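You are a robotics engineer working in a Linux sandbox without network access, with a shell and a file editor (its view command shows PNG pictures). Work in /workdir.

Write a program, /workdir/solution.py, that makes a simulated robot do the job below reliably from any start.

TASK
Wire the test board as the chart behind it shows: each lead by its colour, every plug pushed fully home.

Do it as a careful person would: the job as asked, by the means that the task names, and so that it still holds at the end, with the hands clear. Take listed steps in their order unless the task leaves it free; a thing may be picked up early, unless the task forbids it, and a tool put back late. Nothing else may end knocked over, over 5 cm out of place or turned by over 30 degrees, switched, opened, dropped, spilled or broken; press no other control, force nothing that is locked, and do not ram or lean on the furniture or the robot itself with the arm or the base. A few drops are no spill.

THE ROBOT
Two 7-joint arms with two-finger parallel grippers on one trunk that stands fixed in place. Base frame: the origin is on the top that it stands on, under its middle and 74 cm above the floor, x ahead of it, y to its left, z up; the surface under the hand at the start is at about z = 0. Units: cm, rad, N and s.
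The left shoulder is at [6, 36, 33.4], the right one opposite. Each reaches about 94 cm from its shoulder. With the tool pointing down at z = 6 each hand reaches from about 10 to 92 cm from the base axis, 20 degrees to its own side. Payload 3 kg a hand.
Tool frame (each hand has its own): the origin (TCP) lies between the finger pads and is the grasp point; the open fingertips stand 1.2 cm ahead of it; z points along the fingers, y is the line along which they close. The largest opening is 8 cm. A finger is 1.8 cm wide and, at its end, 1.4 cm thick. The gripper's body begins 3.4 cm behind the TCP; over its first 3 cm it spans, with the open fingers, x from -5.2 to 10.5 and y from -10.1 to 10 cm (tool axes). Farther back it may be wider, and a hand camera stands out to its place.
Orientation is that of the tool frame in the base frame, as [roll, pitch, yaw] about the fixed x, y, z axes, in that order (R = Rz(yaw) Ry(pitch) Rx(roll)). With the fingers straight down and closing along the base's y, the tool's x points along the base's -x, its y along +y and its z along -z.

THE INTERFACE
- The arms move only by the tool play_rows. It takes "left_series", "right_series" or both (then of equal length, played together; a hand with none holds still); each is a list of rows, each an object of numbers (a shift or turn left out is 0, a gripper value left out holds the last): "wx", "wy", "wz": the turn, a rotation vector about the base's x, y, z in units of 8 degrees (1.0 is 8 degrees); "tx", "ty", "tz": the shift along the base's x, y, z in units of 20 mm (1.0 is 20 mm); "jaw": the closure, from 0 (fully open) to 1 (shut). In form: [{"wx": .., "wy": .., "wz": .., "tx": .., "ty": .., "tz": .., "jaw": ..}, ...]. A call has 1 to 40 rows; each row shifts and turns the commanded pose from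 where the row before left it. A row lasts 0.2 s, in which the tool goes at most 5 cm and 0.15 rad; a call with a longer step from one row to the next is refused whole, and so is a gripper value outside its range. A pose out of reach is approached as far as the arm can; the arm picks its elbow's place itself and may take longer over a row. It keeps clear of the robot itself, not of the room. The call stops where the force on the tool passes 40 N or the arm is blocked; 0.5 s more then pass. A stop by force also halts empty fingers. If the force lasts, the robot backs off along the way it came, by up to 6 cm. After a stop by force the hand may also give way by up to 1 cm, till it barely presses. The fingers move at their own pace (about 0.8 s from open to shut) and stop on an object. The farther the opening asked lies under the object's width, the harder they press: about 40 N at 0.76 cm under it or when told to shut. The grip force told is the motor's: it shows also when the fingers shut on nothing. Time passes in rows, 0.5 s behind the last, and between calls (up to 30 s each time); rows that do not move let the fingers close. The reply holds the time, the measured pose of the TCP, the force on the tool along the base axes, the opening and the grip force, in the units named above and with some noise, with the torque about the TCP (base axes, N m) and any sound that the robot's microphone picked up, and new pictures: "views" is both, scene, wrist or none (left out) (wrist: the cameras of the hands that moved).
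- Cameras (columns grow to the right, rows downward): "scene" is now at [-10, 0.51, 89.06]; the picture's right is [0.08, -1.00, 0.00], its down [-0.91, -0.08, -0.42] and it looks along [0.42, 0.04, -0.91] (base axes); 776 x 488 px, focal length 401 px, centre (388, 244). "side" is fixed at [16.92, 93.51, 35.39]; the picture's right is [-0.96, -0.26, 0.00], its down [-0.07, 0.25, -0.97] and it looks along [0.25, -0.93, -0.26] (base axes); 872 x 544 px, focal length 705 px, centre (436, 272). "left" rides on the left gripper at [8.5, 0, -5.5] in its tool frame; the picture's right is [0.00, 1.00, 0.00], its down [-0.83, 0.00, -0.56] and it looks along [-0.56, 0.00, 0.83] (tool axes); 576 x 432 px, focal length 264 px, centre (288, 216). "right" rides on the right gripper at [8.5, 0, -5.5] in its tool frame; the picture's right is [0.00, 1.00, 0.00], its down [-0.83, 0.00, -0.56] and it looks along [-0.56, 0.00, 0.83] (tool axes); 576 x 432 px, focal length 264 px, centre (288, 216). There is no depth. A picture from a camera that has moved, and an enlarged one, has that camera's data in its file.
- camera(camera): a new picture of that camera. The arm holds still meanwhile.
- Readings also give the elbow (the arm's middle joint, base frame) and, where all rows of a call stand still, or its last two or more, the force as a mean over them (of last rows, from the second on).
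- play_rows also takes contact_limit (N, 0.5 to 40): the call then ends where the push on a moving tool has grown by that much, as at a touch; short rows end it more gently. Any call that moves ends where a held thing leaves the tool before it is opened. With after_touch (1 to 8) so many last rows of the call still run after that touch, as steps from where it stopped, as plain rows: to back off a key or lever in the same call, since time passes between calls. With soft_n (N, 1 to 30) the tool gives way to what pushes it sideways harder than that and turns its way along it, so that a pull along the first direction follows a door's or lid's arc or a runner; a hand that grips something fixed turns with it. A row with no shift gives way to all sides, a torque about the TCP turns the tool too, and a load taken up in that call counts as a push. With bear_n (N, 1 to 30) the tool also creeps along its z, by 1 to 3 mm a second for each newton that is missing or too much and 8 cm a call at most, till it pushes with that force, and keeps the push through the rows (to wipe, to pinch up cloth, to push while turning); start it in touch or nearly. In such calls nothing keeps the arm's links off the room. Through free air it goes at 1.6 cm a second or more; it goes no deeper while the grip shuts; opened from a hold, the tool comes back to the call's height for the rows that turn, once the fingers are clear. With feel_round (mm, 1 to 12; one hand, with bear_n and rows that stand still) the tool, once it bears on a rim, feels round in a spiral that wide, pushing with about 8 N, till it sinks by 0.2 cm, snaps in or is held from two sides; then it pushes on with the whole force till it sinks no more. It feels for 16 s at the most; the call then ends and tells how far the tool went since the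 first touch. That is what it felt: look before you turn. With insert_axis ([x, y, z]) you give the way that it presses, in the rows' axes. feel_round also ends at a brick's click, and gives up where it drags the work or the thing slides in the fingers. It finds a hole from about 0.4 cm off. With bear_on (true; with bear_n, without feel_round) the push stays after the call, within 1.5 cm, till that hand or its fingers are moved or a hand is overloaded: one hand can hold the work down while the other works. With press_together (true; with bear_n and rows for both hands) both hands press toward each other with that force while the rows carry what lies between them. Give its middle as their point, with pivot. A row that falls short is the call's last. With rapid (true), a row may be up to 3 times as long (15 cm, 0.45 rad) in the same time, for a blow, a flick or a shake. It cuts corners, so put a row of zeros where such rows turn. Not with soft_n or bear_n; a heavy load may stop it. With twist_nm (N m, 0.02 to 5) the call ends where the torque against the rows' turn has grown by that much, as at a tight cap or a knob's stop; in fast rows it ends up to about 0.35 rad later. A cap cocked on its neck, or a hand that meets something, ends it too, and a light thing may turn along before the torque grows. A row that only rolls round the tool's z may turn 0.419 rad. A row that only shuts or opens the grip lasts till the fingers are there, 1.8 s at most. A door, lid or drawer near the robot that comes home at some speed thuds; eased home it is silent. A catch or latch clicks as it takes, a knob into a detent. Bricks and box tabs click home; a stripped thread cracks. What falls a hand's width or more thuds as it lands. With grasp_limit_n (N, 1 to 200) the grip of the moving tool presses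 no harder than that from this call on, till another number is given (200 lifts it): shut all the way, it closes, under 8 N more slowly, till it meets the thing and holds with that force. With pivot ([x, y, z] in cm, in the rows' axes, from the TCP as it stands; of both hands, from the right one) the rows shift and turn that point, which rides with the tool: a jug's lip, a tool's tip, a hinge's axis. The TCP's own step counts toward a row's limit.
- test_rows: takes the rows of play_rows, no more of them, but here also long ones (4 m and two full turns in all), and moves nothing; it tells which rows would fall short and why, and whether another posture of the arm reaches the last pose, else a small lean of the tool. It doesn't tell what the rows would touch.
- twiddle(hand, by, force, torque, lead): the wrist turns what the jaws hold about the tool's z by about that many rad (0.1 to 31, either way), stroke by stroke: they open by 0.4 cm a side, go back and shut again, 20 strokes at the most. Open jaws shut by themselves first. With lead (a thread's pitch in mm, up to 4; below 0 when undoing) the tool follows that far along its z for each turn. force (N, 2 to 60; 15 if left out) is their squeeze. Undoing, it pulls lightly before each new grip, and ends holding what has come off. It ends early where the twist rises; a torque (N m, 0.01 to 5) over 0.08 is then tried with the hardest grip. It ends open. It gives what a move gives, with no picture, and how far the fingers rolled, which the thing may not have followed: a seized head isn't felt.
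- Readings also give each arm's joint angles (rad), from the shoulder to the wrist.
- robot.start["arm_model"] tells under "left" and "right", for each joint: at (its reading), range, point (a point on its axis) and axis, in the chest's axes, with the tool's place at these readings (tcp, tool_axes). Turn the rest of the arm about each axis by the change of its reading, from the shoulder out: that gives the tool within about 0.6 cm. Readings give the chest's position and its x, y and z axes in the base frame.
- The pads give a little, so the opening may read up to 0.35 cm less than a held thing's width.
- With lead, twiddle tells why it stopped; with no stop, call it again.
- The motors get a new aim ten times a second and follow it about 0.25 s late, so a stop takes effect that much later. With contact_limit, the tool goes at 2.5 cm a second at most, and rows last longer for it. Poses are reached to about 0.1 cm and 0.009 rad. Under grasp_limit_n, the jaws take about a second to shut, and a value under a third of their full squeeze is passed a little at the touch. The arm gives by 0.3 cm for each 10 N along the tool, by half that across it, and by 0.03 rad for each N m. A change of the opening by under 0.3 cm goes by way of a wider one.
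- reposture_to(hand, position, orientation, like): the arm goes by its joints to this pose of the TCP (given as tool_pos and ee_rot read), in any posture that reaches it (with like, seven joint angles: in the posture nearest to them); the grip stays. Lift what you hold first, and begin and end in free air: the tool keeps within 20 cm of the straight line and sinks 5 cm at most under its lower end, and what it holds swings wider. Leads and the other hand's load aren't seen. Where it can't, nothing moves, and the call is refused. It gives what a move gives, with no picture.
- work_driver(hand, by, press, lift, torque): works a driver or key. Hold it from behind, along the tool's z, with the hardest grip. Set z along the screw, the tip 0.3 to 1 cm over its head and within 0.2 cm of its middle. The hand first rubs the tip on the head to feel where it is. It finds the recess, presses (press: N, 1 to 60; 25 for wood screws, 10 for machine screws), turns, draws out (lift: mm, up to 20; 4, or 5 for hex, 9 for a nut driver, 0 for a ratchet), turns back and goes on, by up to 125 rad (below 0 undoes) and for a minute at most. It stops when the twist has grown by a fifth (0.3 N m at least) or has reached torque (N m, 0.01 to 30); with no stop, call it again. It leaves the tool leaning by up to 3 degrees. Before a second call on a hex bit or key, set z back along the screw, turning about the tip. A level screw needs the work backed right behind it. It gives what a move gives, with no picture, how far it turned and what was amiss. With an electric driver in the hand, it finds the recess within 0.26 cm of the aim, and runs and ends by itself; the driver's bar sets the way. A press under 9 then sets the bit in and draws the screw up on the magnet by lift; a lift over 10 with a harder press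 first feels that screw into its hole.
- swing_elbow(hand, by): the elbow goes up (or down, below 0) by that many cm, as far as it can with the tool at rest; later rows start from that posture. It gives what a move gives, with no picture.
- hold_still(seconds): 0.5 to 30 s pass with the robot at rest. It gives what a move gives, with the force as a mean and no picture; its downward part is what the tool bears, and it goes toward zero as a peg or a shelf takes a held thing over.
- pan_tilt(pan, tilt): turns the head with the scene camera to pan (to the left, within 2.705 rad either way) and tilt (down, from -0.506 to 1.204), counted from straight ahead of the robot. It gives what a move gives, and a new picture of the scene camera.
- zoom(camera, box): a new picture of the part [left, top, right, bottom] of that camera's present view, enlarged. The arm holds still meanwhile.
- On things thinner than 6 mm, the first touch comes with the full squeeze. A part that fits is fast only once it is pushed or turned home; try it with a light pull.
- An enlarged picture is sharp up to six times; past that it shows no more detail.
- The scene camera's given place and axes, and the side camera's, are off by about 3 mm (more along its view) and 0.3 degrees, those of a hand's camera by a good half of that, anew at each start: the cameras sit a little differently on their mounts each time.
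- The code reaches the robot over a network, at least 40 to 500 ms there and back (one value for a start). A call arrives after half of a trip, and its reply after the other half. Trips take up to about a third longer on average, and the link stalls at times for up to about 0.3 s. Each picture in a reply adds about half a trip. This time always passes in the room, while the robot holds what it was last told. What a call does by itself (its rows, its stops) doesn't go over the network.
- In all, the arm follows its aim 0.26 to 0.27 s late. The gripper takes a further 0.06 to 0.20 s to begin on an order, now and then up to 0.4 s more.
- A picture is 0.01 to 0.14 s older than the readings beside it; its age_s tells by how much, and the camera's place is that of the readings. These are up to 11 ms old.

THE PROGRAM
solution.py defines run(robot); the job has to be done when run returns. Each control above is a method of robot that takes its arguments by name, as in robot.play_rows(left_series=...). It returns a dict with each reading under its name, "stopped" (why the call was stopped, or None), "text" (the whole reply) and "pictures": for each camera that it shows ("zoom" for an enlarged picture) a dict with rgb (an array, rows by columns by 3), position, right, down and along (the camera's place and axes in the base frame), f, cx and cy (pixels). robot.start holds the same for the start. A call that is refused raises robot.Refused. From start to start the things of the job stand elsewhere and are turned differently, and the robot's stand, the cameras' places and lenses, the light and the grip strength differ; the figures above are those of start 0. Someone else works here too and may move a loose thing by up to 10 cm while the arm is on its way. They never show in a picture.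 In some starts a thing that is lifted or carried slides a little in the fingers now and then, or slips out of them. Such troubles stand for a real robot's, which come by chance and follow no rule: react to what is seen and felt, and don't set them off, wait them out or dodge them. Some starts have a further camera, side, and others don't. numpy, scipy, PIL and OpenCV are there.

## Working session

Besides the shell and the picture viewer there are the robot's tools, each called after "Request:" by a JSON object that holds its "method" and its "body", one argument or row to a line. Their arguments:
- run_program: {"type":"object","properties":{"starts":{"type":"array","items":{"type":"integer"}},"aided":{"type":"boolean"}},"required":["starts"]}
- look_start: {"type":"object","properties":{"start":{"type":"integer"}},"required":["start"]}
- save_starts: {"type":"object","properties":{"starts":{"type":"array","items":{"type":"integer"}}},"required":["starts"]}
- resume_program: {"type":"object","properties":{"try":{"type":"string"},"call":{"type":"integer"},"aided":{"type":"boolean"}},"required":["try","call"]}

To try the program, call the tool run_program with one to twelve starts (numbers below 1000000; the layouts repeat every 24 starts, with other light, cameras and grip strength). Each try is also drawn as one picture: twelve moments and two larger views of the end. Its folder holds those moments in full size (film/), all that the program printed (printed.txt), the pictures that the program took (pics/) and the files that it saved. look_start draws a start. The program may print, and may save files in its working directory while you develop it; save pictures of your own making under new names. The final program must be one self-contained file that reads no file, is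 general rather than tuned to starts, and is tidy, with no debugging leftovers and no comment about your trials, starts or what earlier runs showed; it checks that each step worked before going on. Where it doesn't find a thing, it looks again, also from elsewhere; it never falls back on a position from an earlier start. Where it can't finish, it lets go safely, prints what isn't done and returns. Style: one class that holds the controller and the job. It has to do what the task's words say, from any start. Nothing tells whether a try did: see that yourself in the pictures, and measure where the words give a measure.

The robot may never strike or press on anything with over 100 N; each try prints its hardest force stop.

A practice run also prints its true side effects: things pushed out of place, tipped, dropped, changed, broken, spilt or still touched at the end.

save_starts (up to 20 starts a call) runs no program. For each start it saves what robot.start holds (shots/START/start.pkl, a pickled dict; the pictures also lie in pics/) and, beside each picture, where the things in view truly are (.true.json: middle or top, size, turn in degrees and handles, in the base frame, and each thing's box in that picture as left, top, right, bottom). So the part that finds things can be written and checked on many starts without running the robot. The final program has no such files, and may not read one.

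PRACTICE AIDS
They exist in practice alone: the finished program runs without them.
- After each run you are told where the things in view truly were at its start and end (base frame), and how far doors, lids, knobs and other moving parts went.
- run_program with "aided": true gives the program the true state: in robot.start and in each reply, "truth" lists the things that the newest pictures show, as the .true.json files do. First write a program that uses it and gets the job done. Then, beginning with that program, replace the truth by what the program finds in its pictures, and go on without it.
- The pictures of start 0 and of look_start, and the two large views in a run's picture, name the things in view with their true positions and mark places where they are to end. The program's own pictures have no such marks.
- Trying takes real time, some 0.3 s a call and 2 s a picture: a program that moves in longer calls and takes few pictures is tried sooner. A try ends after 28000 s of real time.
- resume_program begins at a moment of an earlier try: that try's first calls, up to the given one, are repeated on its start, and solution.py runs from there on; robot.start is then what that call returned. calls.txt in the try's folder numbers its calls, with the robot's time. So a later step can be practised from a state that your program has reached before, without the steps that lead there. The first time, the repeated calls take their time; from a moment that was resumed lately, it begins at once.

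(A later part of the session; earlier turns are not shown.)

View /workdir/v/m0.png

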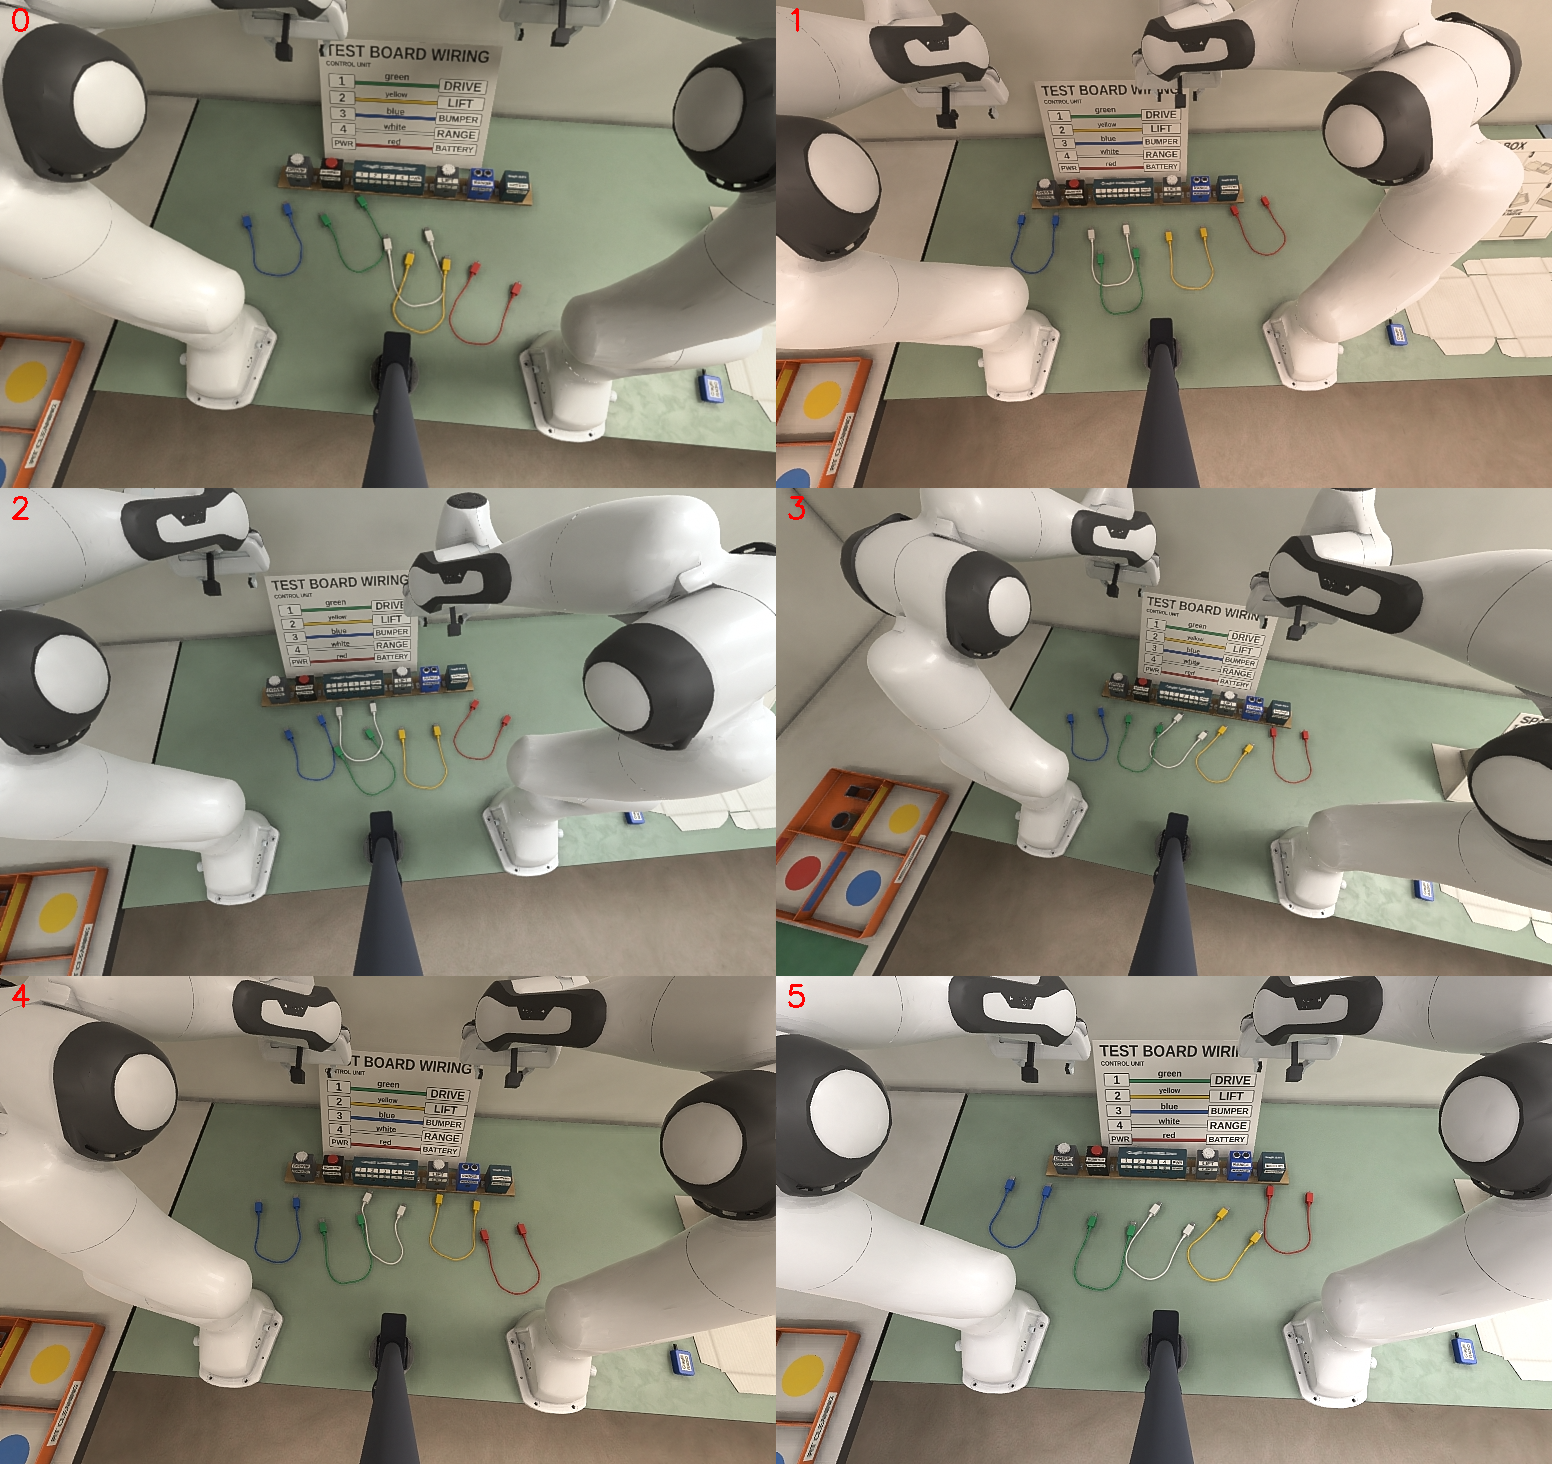

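View /workdir/v/m1.png

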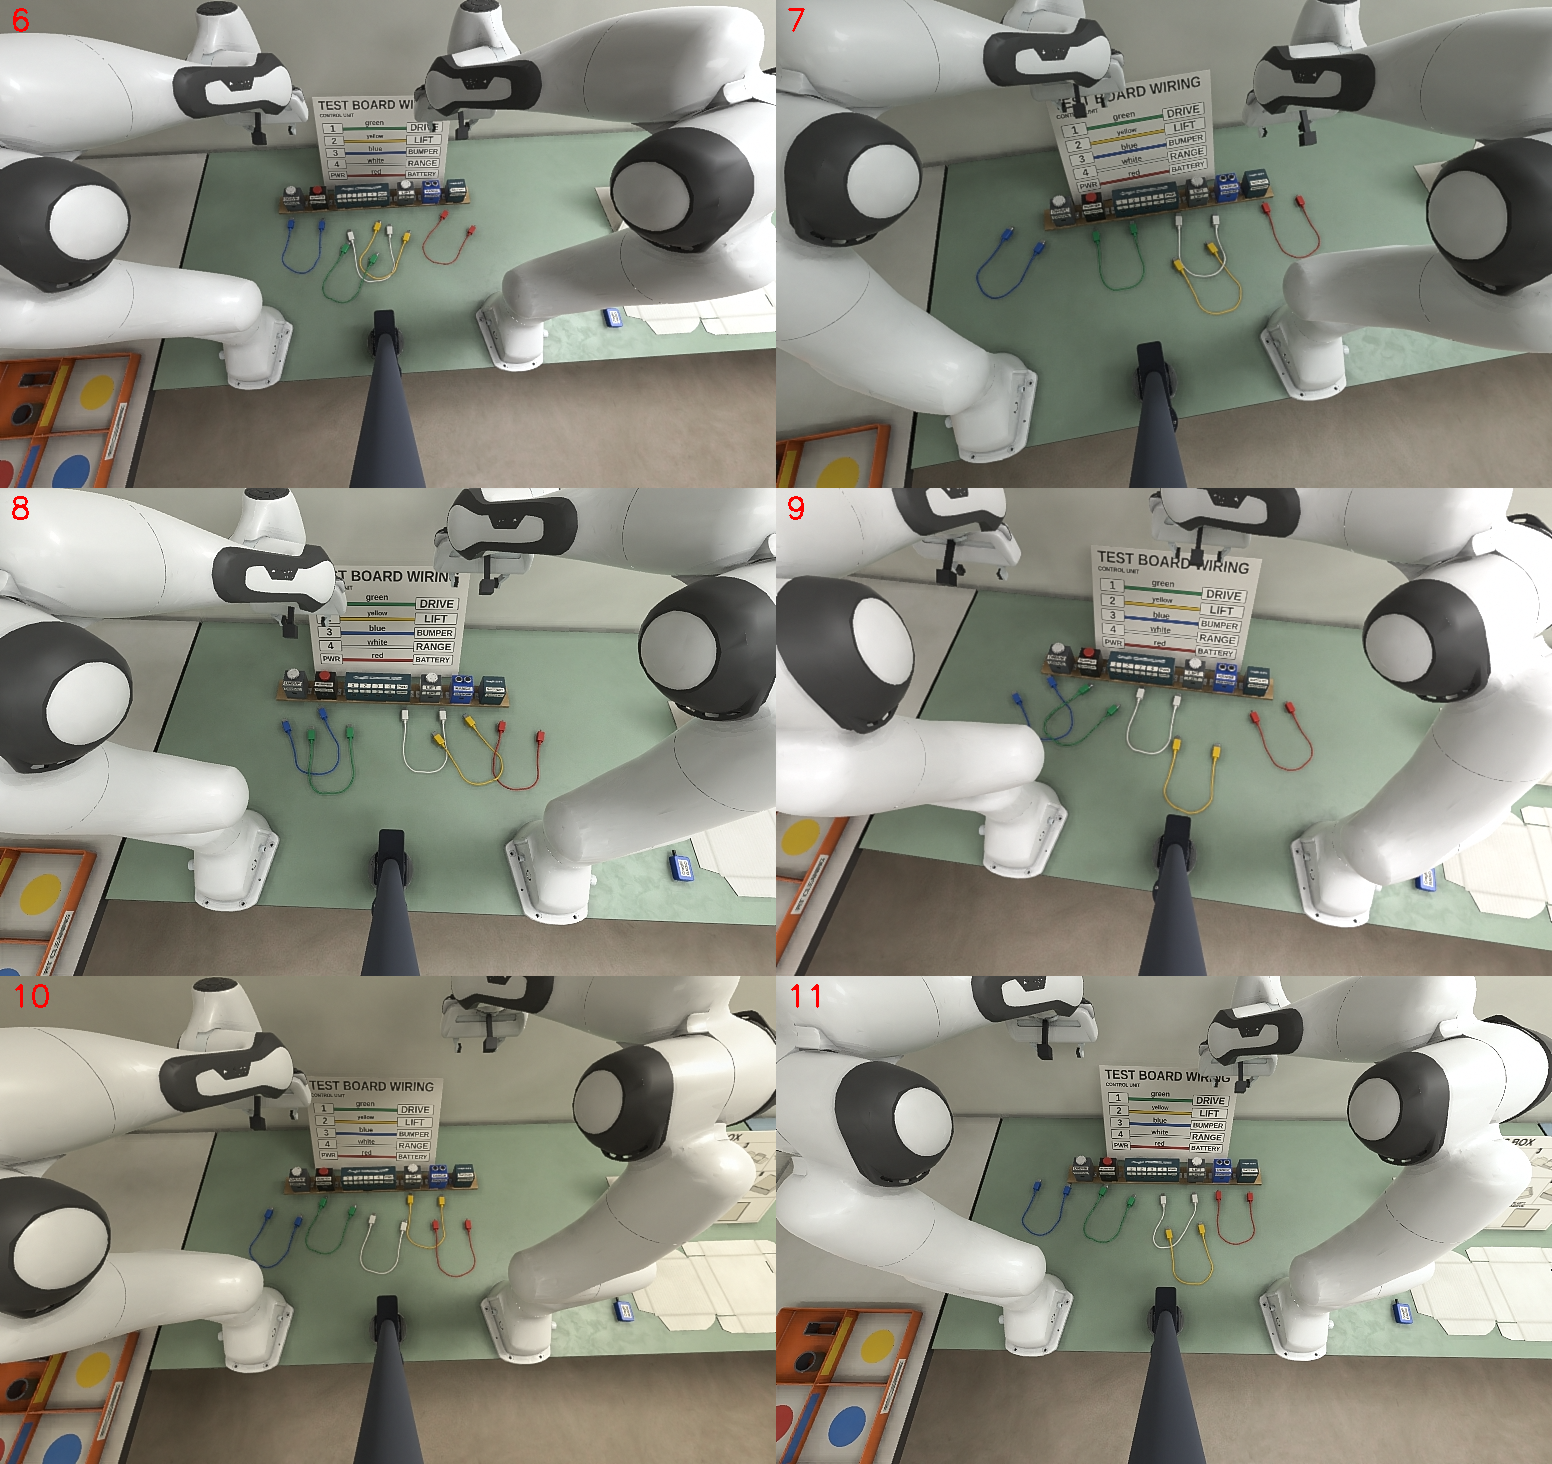

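```bash
cd /workdir; cat > lib.py <<'E'
import pickle,numpy as np,cv2,sys,json
from PIL import Image
def sv(a,n): Image.fromarray(np.clip(a,0,255).astype(np.uint8)).save('/workdir/v/'+n+'.png')
def proj(p,P):
    d=np.asarray(P,float)-np.asarray(p['position'])
    z=d@np.asarray(p['along'])
    return np.stack([p['cx']+p['f']*(d@np.asarray(p['right']))/z,p['cy']+p['f']*(d@np.asarray(p['down']))/z],-1)
def top(p,x0,x1,y0,y1,s,z=0):
    xs=np.arange(x1,x0,-1/s);ys=np.arange(y1,y0,-1/s)
    X,Y=np.meshgrid(xs,ys,indexing='ij')
    uv=proj(p,np.stack([X,Y,np.full_like(X,z)],-1)).astype(np.float32)
    return cv2.remap(p['rgb'],uv[...,0]-.5,uv[...,1]-.5,cv2.INTER_CUBIC)
def load(path):
    p=json.load(open(path+'.json')); p['rgb']=np.array(Image.open(path+'.png').convert('RGB'))
    for k in ('position','right','down','along'): p[k]=np.array(p[k])
    return p
def grid(ims,n):
    h=max(i.shape[0] for i in ims);w=max(i.shape[1] for i in ims)
    ims=[np.pad(i,((0,h-i.shape[0]),(0,w-i.shape[1]),(0,0))) for i in ims]
    while len(ims)%n: ims.append(np.zeros_like(ims[0]))
    return np.vstack([np.hstack(ims[i:i+n]) for i in range(0,len(ims),n)])
E
python3 -c "
from lib import *
ims=[]
for s in range(12,24):
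    d=pickle.load(open(f'shots/{s}/start.pkl','rb'))
    im=top(d['pictures']['scene'],0,95,-50,50,4.6); cv2.putText(im,str(s),(10,30),0,1,(255,0,0),2); ims.append(im)
sv(grid(ims,4),'m2')
for s in range(24):
    t=json.load(open(f'shots/{s}/pics/000_scene.true.json'))['things']
    print(s,[ (x['name'][0],x['centre'][:2],x['yaw']) for x in t if 'lead' not in x['name']], [(x['name'],x['tilt'],x['centre'][2]) for x in t if 'plug' in x['name'] and (abs(x['tilt']-90)>3 or x['centre'][2]>0.9)])
"
```

```text
0 [('g', [36.0, 20.1], -54.0), ('g', [42.1, 11.6], -54.0), ('y', [27.2, -1.6], -100.0), ('y', [26.4, -10.4], -95.0), ('b', [34.0, 39.6], -65.0), ('b', [38.3, 30.2], -65.0), ('w', [30.7, 4.0], -76.0), ('w', [33.7, -6.0], -72.0), ('r', [26.0, -17.2], -115.0), ('r', [21.7, -26.7], -115.0), ('w', [64.0, 2.1], -89.0)] []
1 [('g', [27.1, 16.8], -84.0), ('g', [28.5, 6.6], -84.0), ('y', [33.6, -3.0], -85.0), ('y', [34.5, -13.4], -85.0), ('b', [40.8, 41.5], -93.0), ('b', [40.3, 31.1], -93.0), ('w', [35.1, 19.9], -83.0), ('w', [36.3, 9.6], -83.0), ('r', [41.7, -23.6], -73.0), ('r', [44.7, -33.5], -73.0), ('w', [63.0, 11.4], -91.0)] []
2 [('g', [27.7, 10.8], -63.0), ('g', [32.5, 1.6], -63.0), ('y', [31.4, -7.9], -89.0), ('y', [31.6, -18.3], -89.0), ('b', [34.3, 25.2], -67.0), ('b', [38.4, 15.6], -67.0), ('w', [40.7, 10.3], -87.0), ('w', [41.2, -0.1], -87.0), ('r', [39.5, -31.2], -127.0), ('r', [33.3, -39.5], -127.0), ('w', [63.7, 5.6], -91.0)] []
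3 [('g', [37.4, 22.2], -86.0), ('g', [35.6, 11.1], -94.0), ('y', [39.4, -9.4], -119.0), ('y', [34.3, -18.5], -119.0), ('b', [33.8, 41.6], -65.0), ('b', [38.2, 32.2], -65.0), ('w', [41.2, 5.8], -120.0), ('w', [36.0, -3.2], -120.0), ('r', [41.8, -26.1], -84.0), ('r', [42.9, -36.5], -84.0), ('w', [63.0, 2.1], -90.0)] []
4 [('g', [31.0, 20.7], -73.0), ('g', [34.0, 10.7], -73.0), ('y', [42.0, -10.6], -98.0), ('y', [40.6, -20.9], -98.0), ('b', [35.9, 39.4], -78.0), ('b', [38.1, 29.2], -78.0), ('w', [41.0, 9.6], -110.0), ('w', [37.6, -0.2], -110.0), ('r', [31.7, -22.7], -76.0), ('r', [34.2, -32.8], -76.0), ('w', [63.0, 2.9], -91.0)] []
5 [('g', [31.4, 19.7], -102.0), ('g', [29.2, 9.5], -102.0), ('y', [35.0, -13.7], -129.0), ('y', [28.5, -21.9], -129.0), ('b', [41.4, 43.1], -99.0), ('b', [39.8, 32.8], -99.0), ('w', [35.5, 3.8], -122.0), ('w', [30.0, -5.0], -122.0), ('r', [42.1, -26.6], -99.0), ('r', [40.5, -36.8], -99.0), ('w', [61.9, -1.4], -88.0)] []
6 [('g', [30.2, 11.3], -120.0), ('g', [25.9, 2.3], -121.0), ('y', [37.4, 0.6], -112.0), ('y', [33.0, -8.8], -115.0), ('b', [40.3, 29.5], -96.0), ('b', [39.2, 19.1], -96.0), ('w', [34.5, 9.5], -78.0), ('w', [35.7, -3.4], -93.0), ('r', [40.5, -22.3], -128.0), ('r', [34.1, -30.5], -128.0), ('w', [62.2, -2.9], -93.0)] []
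7 [('g', [40.3, 10.0], -87.0), ('g', [40.9, -0.4], -87.0), ('y', [28.0, -10.6], -71.0), ('y', [31.4, -20.5], -71.0), ('b', [45.2, 34.2], -124.0), ('b', [39.5, 25.5], -124.0), ('w', [41.3, -13.2], -99.0), ('w', [39.6, -23.5], -99.0), ('r', [41.2, -38.5], -86.0), ('r', [41.9, -48.9], -86.0), ('w', [62.4, -5.1], -87.0)] []
8 [('g', [33.9, 22.4], -83.0), ('g', [35.0, 12.1], -84.0), ('y', [33.7, -11.8], -56.0), ('y', [39.6, -20.5], -57.0), ('b', [36.3, 29.6], -65.0), ('b', [40.7, 20.2], -65.0), ('w', [40.9, -2.7], -89.0), ('w', [41.2, -13.1], -87.0), ('r', [38.2, -29.1], -105.0), ('r', [35.5, -39.2], -105.0), ('w', [63.6, 3.2], -89.0)] []
9 [('g', [40.9, 30.3], -130.0), ('g', [35.6, 21.2], -124.0), ('y', [27.8, 2.7], -94.0), ('y', [27.0, -7.6], -94.0), ('b', [35.6, 48.2], -51.0), ('b', [42.1, 40.1], -51.0), ('w', [41.7, 14.6], -96.0), ('w', [40.6, 4.2], -96.0), ('r', [38.4, -17.2], -65.0), ('r', [42.8, -26.6], -65.0), ('w', [61.9, 8.6], -89.0)] []
10 [('g', [41.0, 20.5], -110.0), ('g', [37.4, 10.7], -110.0), ('y', [41.1, -8.7], -95.0), ('y', [40.3, -19.1], -95.0), ('b', [37.3, 38.0], -107.0), ('b', [34.2, 28.0], -107.0), ('w', [34.0, 4.1], -106.0), ('w', [31.2, -5.9], -106.0), ('r', [31.4, -16.1], -90.0), ('r', [31.2, -26.6], -91.0), ('w', [63.2, 2.7], -93.0)] []
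11 [('g', [41.3, 21.5], -111.0), ('g', [37.7, 11.7], -111.0), ('y', [26.2, -0.7], -80.0), ('y', [28.0, -11.0], -80.0), ('b', [43.1, 43.9], -99.0), ('b', [41.5, 33.6], -99.0), ('w', [38.2, 1.2], -86.0), ('w', [38.9, -9.1], -86.0), ('r', [40.1, -17.1], -92.0), ('r', [39.7, -27.5], -92.0), ('w', [63.5, 0.0], -92.0)] []
12 [('g', [36.5, 12.1], -102.0), ('g', [34.4, 1.9], -102.0), ('y', [33.4, -8.8], -82.0), ('y', [34.7, -19.2], -83.0), ('b', [47.1, 41.6], -125.0), ('b', [41.2, 33.1], -125.0), ('w', [36.3, -2.2], -94.0), ('w', [35.5, -12.6], -94.0), ('r', [32.5, -30.2], -76.0), ('r', [35.1, -40.3], -76.0), ('w', [63.1, -3.5], -88.0)] []
13 [('g', [27.5, 11.6], -67.0), ('g', [31.5, 2.0], -68.0), ('y', [30.6, -11.7], -61.0), ('y', [35.7, -20.8], -61.0), ('b', [39.9, 24.7], -103.0), ('b', [37.5, 14.6], -103.0), ('w', [40.7, 3.3], -96.0), ('w', [39.6, -7.1], -96.0), ('r', [42.3, -25.2], -125.0), ('r', [36.4, -33.8], -125.0), ('w', [63.0, 2.5], -92.0)] []
14 [('g', [35.0, 23.1], -121.0), ('g', [29.7, 14.5], -121.0), ('y', [28.0, -8.8], -91.0), ('y', [27.8, -19.2], -92.0), ('b', [36.2, 40.1], -92.0), ('b', [35.8, 29.7], -94.0), ('w', [30.4, 8.5], -69.0), ('w', [34.2, -1.2], -69.0), ('r', [32.3, -14.6], -99.0), ('r', [30.7, -24.8], -99.0), ('w', [62.1, 10.5], -88.0)] []
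15 [('g', [27.8, 20.1], -77.0), ('g', [28.2, 9.6], -78.0), ('y', [27.2, 1.1], -119.0), ('y', [23.1, -8.6], -120.0), ('b', [37.8, 34.6], -112.0), ('b', [33.8, 24.9], -112.0), ('w', [35.2, 4.1], -118.0), ('w', [30.7, -5.3], -117.0), ('r', [40.9, -15.0], -106.0), ('r', [38.0, -25.0], -106.0), ('w', [63.5, 5.4], -88.0)] [('green plug', 84, 1.0)]
16 [('g', [27.5, 12.3], -88.0), ('g', [27.8, 1.9], -88.0), ('y', [28.4, -9.0], -88.0), ('y', [29.2, -19.3], -93.0), ('b', [36.4, 34.9], -102.0), ('b', [34.3, 24.7], -102.0), ('w', [35.4, 5.3], -71.0), ('w', [38.9, -4.5], -71.0), ('r', [30.1, -13.8], -95.0), ('r', [29.0, -24.1], -97.0), ('w', [62.1, -1.4], -89.0)] []
17 [('g', [39.2, 13.0], -98.0), ('g', [37.7, 2.7], -98.0), ('y', [35.3, -21.3], -72.0), ('y', [38.6, -31.2], -72.0), ('b', [26.1, 19.7], -97.0), ('b', [24.8, 9.3], -97.0), ('w', [33.5, -3.8], -87.0), ('w', [34.0, -14.2], -87.0), ('r', [42.2, -41.0], -59.0), ('r', [47.6, -49.9], -59.0), ('w', [62.5, -5.1], -88.0)] []
18 [('g', [36.1, 20.6], -108.0), ('g', [32.9, 10.5], -107.0), ('y', [25.5, -1.4], -82.0), ('y', [25.0, -9.3], -75.0), ('b', [33.5, 41.4], -78.0), ('b', [35.6, 31.2], -78.0), ('w', [40.6, 12.0], -95.0), ('w', [39.9, 1.6], -94.0), ('r', [29.3, -16.9], -101.0), ('r', [26.6, -26.7], -105.0), ('w', [62.4, -2.6], -87.0)] []
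19 [('g', [24.9, 10.2], -62.0), ('g', [29.7, 1.0], -62.0), ('y', [37.6, -0.2], -73.0), ('y', [40.7, -10.1], -73.0), ('b', [42.9, 43.1], -96.0), ('b', [41.8, 32.7], -96.0), ('w', [41.3, -5.4], -90.0), ('w', [41.2, -15.8], -90.0), ('r', [32.3, -15.3], -85.0), ('r', [33.1, -25.7], -85.0), ('w', [62.0, -1.1], -92.0)] []
20 [('g', [39.1, 30.8], -82.0), ('g', [40.5, 20.5], -82.0), ('y', [29.9, 10.8], -90.0), ('y', [29.1, 1.6], -89.0), ('b', [31.7, 47.5], -65.0), ('b', [36.1, 38.1], -65.0), ('w', [32.8, 16.0], -78.0), ('w', [36.2, 6.0], -74.0), ('r', [38.2, -15.6], -71.0), ('r', [41.6, -25.4], -71.0), ('w', [62.7, 15.7], -94.0)] []
21 [('g', [36.3, 20.3], -110.0), ('g', [32.7, 10.6], -110.0), ('y', [35.5, -0.1], -80.0), ('y', [37.4, -10.3], -80.0), ('b', [42.8, 44.2], -106.0), ('b', [40.0, 34.2], -106.0), ('w', [30.7, 4.7], -77.0), ('w', [32.9, -5.4], -78.0), ('r', [40.9, -27.3], -63.0), ('r', [45.7, -36.5], -63.0), ('w', [63.3, 1.9], -89.0)] []
22 [('g', [37.5, 20.4], -116.0), ('g', [32.9, 11.1], -118.0), ('y', [32.8, 0.7], -64.0), ('y', [37.3, -8.7], -64.0), ('b', [31.5, 35.1], -54.0), ('b', [38.4, 27.1], -59.0), ('w', [41.0, 13.0], -94.0), ('w', [40.5, 2.6], -93.0), ('r', [40.2, -21.0], -116.0), ('r', [35.8, -30.3], -116.0), ('w', [64.1, -0.9], -89.0)] []
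23 [('g', [32.9, 20.9], -86.0), ('g', [33.6, 10.5], -86.0), ('y', [28.1, -8.0], -76.0), ('y', [30.8, -18.1], -73.0), ('b', [41.5, 40.8], -92.0), ('b', [41.3, 30.4], -92.0), ('w', [39.2, 5.1], -85.0), ('w', [40.1, -5.2], -86.0), ('r', [37.8, -15.9], -86.0), ('r', [38.5, -26.2], -87.0), ('w', [62.5, 6.1], -91.0)] []
```

View /workdir/v/m2.png

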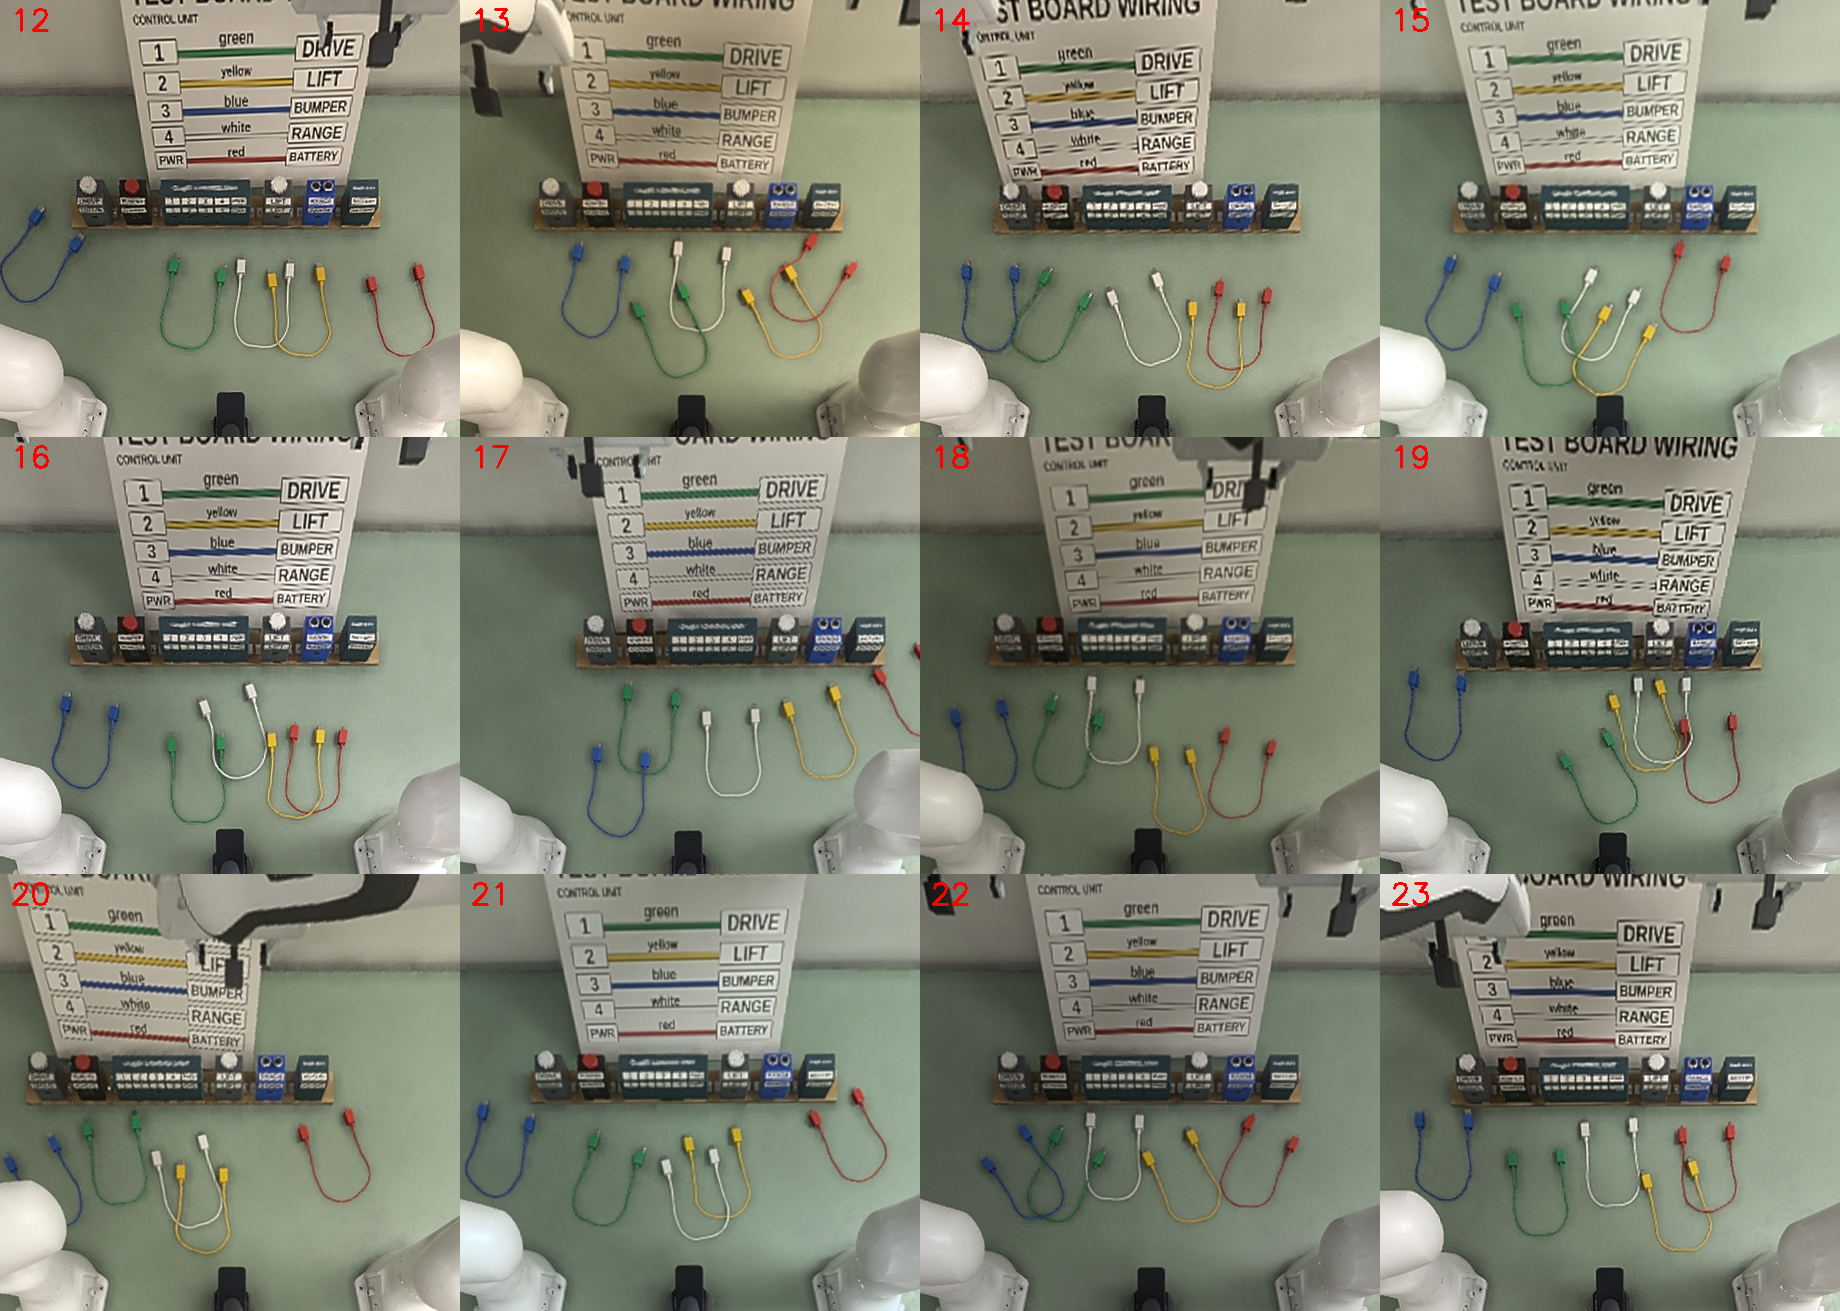

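```bash
cd /workdir; cat > base.py <<'E'
import numpy as np, cv2, pickle
from scipy.spatial.transform import Rotation as Rot
DOWN=np.diag([-1.,1,-1])
def ori(yaw=0,pitch=0):
    return Rot.from_euler('z',yaw).as_matrix()@Rot.from_euler('y',-pitch).as_matrix()@DOWN
class B:
    def __init__(s,robot):
        s.r=robot; s.s=robot.start
    def pose(s,h):
        return np.array(s.s[h+'_tool_pos']),Rot.from_euler('xyz',s.s[h+'_ee_rot']).as_matrix()
    def rows(s,h,p,R,jaw=None,step=4.,n=None):
        p0,R0=s.pose(h)
        if R is None:R=R0
        d=np.array(p,float)-p0; w=Rot.from_matrix(R@R0.T).as_rotvec()
        n=n or int(max(1,np.ceil(np.linalg.norm(d)/step),np.ceil(np.linalg.norm(w)/.13)))
        row=dict(zip(('tx','ty','tz','wx','wy','wz'),map(float,np.r_[d/n/2,np.degrees(w)/n/8])))
        if jaw is not None: row['jaw']=jaw
        return [row]*n
    def go(s,h,p,R=None,jaw=None,step=4.,n=None,**k):
        s.s=s.r.play_rows(**{h+'_series':s.rows(h,p,R,jaw,step,n)},**k)
        s.rep(h,p)
        return s.s
    def rep(s,h,p=None):
        print(round(s.s['time_s'],1),h,'aim',None if p is None else np.round(p,2),'at',s.s[h+'_tool_pos'],s.s[h+'_ee_rot'],'F',s.s[h+'_contact_force'],'w',s.s[h+'_width'],s.s[h+'_grip_force'],s.s['stopped'],'q',s.s[h+'_joint angles'])
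E
cat base.py - > solution.py <<'E'
def run(robot):
    b=B(robot)
    robot.zoom(camera='scene',box=[270,130,410,220])
    robot.zoom(camera='scene',box=[400,135,540,225])
    robot.zoom(camera='side',box=[260,310,480,450])
    b.go('right',[40,-35,30])
    b.go('left',[40,24,32])
    b.go('left',[40,16,14],ori(0,np.radians(25)))
    robot.camera(camera='left')
    b.go('left',[43,22,7],ori(0,np.radians(35)))
    r=robot.camera(camera='left'); print(r['text'])
    r=robot.zoom(camera='left',box=[144,108,432,324]);print(r['text']); print({k:v for k,v in r['pictures']['zoom'].items() if k!='rgb'})
    b.go('left',[43,2,7],ori(0,np.radians(35)))
    robot.camera(camera='left')
    robot.zoom(camera='left',box=[144,108,432,324])
    robot.camera(camera='side')
    b.go('left',[43,-20,7],ori(0,np.radians(35)))
    robot.camera(camera='left')
    robot.zoom(camera='left',box=[144,108,432,324])
    b.go('left',[34,20,7],ori(0,np.radians(0)))
    robot.camera(camera='left')
    robot.zoom(camera='left',box=[144,108,432,324])
    robot.camera(camera='side')
    robot.zoom(camera='side',box=[360,440,460,510])
E
```

```text
(no output)
```

Request:
{"method": "run_program", "body": {
  "starts": [0],
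  "aided": true
}}

```text
start 0: the program ran to its end; ended at 18 s after 22 calls; force stops 0; side effects: none; picture: runs/003_start0/film.png
truly, at the start (base frame, cm): green lead middle [29.9, 10.4, 0.3]; green plug middle [36.0, 20.1, 0.8], turned -54.0 degrees; green plug middle [42.1, 11.6, 0.8], turned -54.0 degrees; yellow lead middle [16.2, -4.6, 0.5]; yellow plug middle [27.2, -1.6, 0.8], turned -100.0 degrees; yellow plug middle [26.4, -10.4, 0.8], turned -95.0 degrees; blue lead middle [26.5, 30.4, 0.3]; blue plug middle [34.0, 39.6, 0.8], turned -65.0 degrees; blue plug middle [38.3, 30.2, 0.8], turned -65.0 degrees; white lead middle [22.0, -4.0, 0.3]; white plug middle [30.7, 4.0, 0.8], turned -76.0 degrees; white plug middle [33.7, -6.0, 0.8], turned -72.0 degrees; red lead middle [14.3, -17.6, 0.3]; red plug middle [26.0, -17.2, 0.8], turned -115.0 degrees; red plug middle [21.7, -26.7, 0.8], turned -115.0 degrees; wiring chart middle [64.0, 2.1, 13.3], turned -89.0 degrees
truly, at the end (base frame, cm): green lead middle [29.9, 10.4, 0.3]; green plug middle [36.0, 20.1, 0.8], turned -54.0 degrees; green plug middle [42.1, 11.6, 0.8], turned -54.0 degrees; yellow lead middle [16.2, -4.6, 0.5]; yellow plug middle [27.2, -1.6, 0.8], turned -100.0 degrees; yellow plug middle [26.4, -10.4, 0.8], turned -95.0 degrees; blue lead middle [26.5, 30.4, 0.3]; blue plug middle [34.0, 39.6, 0.8], turned -65.0 degrees; blue plug middle [38.3, 30.2, 0.8], turned -65.0 degrees; white lead middle [22.0, -4.0, 0.3]; white plug middle [30.7, 4.0, 0.8], turned -76.0 degrees; white plug middle [33.7, -6.0, 0.8], turned -72.0 degrees; red lead middle [14.3, -17.6, 0.3]; red plug middle [26.0, -17.2, 0.8], turned -115.0 degrees; red plug middle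 [21.7, -26.7, 0.8], turned -115.0 degrees; wiring chart middle [64.0, 2.1, 13.3], turned -89.0 degrees
2.8 right aim [ 40 -35  30] at [40.01, -34.85, 30.06] [3.14, 0.003, -3.142] F [-0.6, -0.1, 0.3] w 8.01 0.1 None q [0.042, -0.627, -0.009, 2.749, -0.003, 1.016, 0.037]
4.5 left aim [40 24 32] at [40.11, 23.86, 31.61] [3.141, 0.003, -3.142] F [-0.5, 0.2, -0.4] w 8.0 0.1 None q [0.206, -0.571, 0.129, 2.665, 0.08, 1.042, 0.276]
6.5 left aim [40 16 14] at [40.12, 16.26, 14.27] [3.138, 0.437, 3.138] F [0.1, 0.1, -0.3] w 8.0 0.1 None q [-0.745, -0.291, 1.304, 2.934, -0.426, -0.089, 1.03]
8.2 left aim [43 22  7] at [42.25, 20.82, 8.65] [-3.138, 0.571, -3.14] F [-0.9, -0.3, 0.0] w 8.0 0.0 None q [-1.677, -0.478, 2.258, 2.946, 0.0, -0.572, 0.724]
taken
2.00 times; it has an f, cx and cy of its own
{'position': array([32.06, 20.85,  8.65]), 'right': array([-0.0012,  1.    , -0.0017]), 'down': array([0.3913, 0.002 , 0.9203]), 'along': array([ 9.203e-01,  4.000e-04, -3.913e-01]), 'f': 528.5, 'cx': 288.0, 'cy': 216.0, 'age_s': 0.031}
10.4 left aim [43  2  7] at [43.1, 1.94, 7.25] [3.14, 0.607, -3.14] F [-0.5, 0.0, -0.1] w 8.0 0.0 None q [-1.3, -0.702, 2.286, 2.562, 0.279, -0.183, 0.906]
13.1 left aim [ 43 -20   7] at [42.93, -19.94, 7.0] [3.138, 0.618, 3.138] F [0.3, 0.8, 1.0] w 8.0 0.1 None q [-1.272, -0.983, 2.3, 1.918, 0.222, 0.3, 1.154]
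16.6 left aim [34 20  7] at [33.87, 19.5, 6.86] [-3.136, 0.0, 3.141] F [-0.1, 0.1, -0.5] w 8.0 0.1 None q [-1.868, -0.082, 2.503, 2.934, 0.365, 0.15, 0.276]
```

```bash
cd /workdir; ls runs/003_start0 runs/003_start0/pics; cat runs/003_start0/calls.txt | cut -c1-200 | head -8; python3 -c "
from lib import *
import glob
fs=sorted(glob.glob('runs/003_start0/pics/*.png'))
fs=[f for f in fs if '000_' not in f]
print(fs)
ims=[np.array(Image.open(f).convert('RGB')) for f in fs]
print([i.shape for i in ims])
sv(grid(ims[:4],2),'a');sv(grid(ims[4:8]+ims[9:11],2),'b');sv(grid(ims[11:],2),'c')
"
```

```text
runs/003_start0:
calls.txt
film
film.png
pics
printed.txt
solution.py

runs/003_start0/pics:
000_left.json
000_left.png
000_right.json
000_right.png
000_scene.json
000_scene.png
000_side.json
000_side.png
001_zoom.json
001_zoom.png
002_zoom.json
002_zoom.png
003_zoom.json
003_zoom.png
008_left.json
008_left.png
010_left.json
010_left.png
011_zoom.json
011_zoom.png
013_left.json
013_left.png
014_zoom.json
014_zoom.png
015_side.json
015_side.png
018_left.json
018_left.png
019_zoom.json
019_zoom.png
021_left.json
021_left.png
022_zoom.json
022_zoom.png
023_side.json
023_side.png
024_zoom.json
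024_zoom.png
1 0.2 s zoom
2 0.4 s zoom
3 0.6 s zoom
4 2.8 s play_rows
5 4.5 s play_rows
6 6.5 s play_rows
7 6.7 s camera
8 8.2 s play_rows
['runs/003_start0/pics/001_zoom.png', 'runs/003_start0/pics/002_zoom.png', 'runs/003_start0/pics/003_zoom.png', 'runs/003_start0/pics/008_left.png', 'runs/003_start0/pics/010_left.png', 'runs/003_start0/pics/011_zoom.png', 'runs/003_start0/pics/013_left.png', 'runs/003_start0/pics/014_zoom.png', 'runs/003_start0/pics/015_side.png', 'runs/003_start0/pics/018_left.png', 'runs/003_start0/pics/019_zoom.png', 'runs/003_start0/pics/021_left.png', 'runs/003_start0/pics/022_zoom.png', 'runs/003_start0/pics/023_side.png', 'runs/003_start0/pics/024_zoom.png']
[(488, 776, 3), (488, 776, 3), (544, 872, 3), (432, 576, 3), (432, 576, 3), (432, 576, 3), (432, 576, 3), (432, 576, 3), (544, 872, 3), (432, 576, 3), (432, 576, 3), (432, 576, 3), (432, 576, 3), (544, 872, 3), (544, 872, 3)]
```

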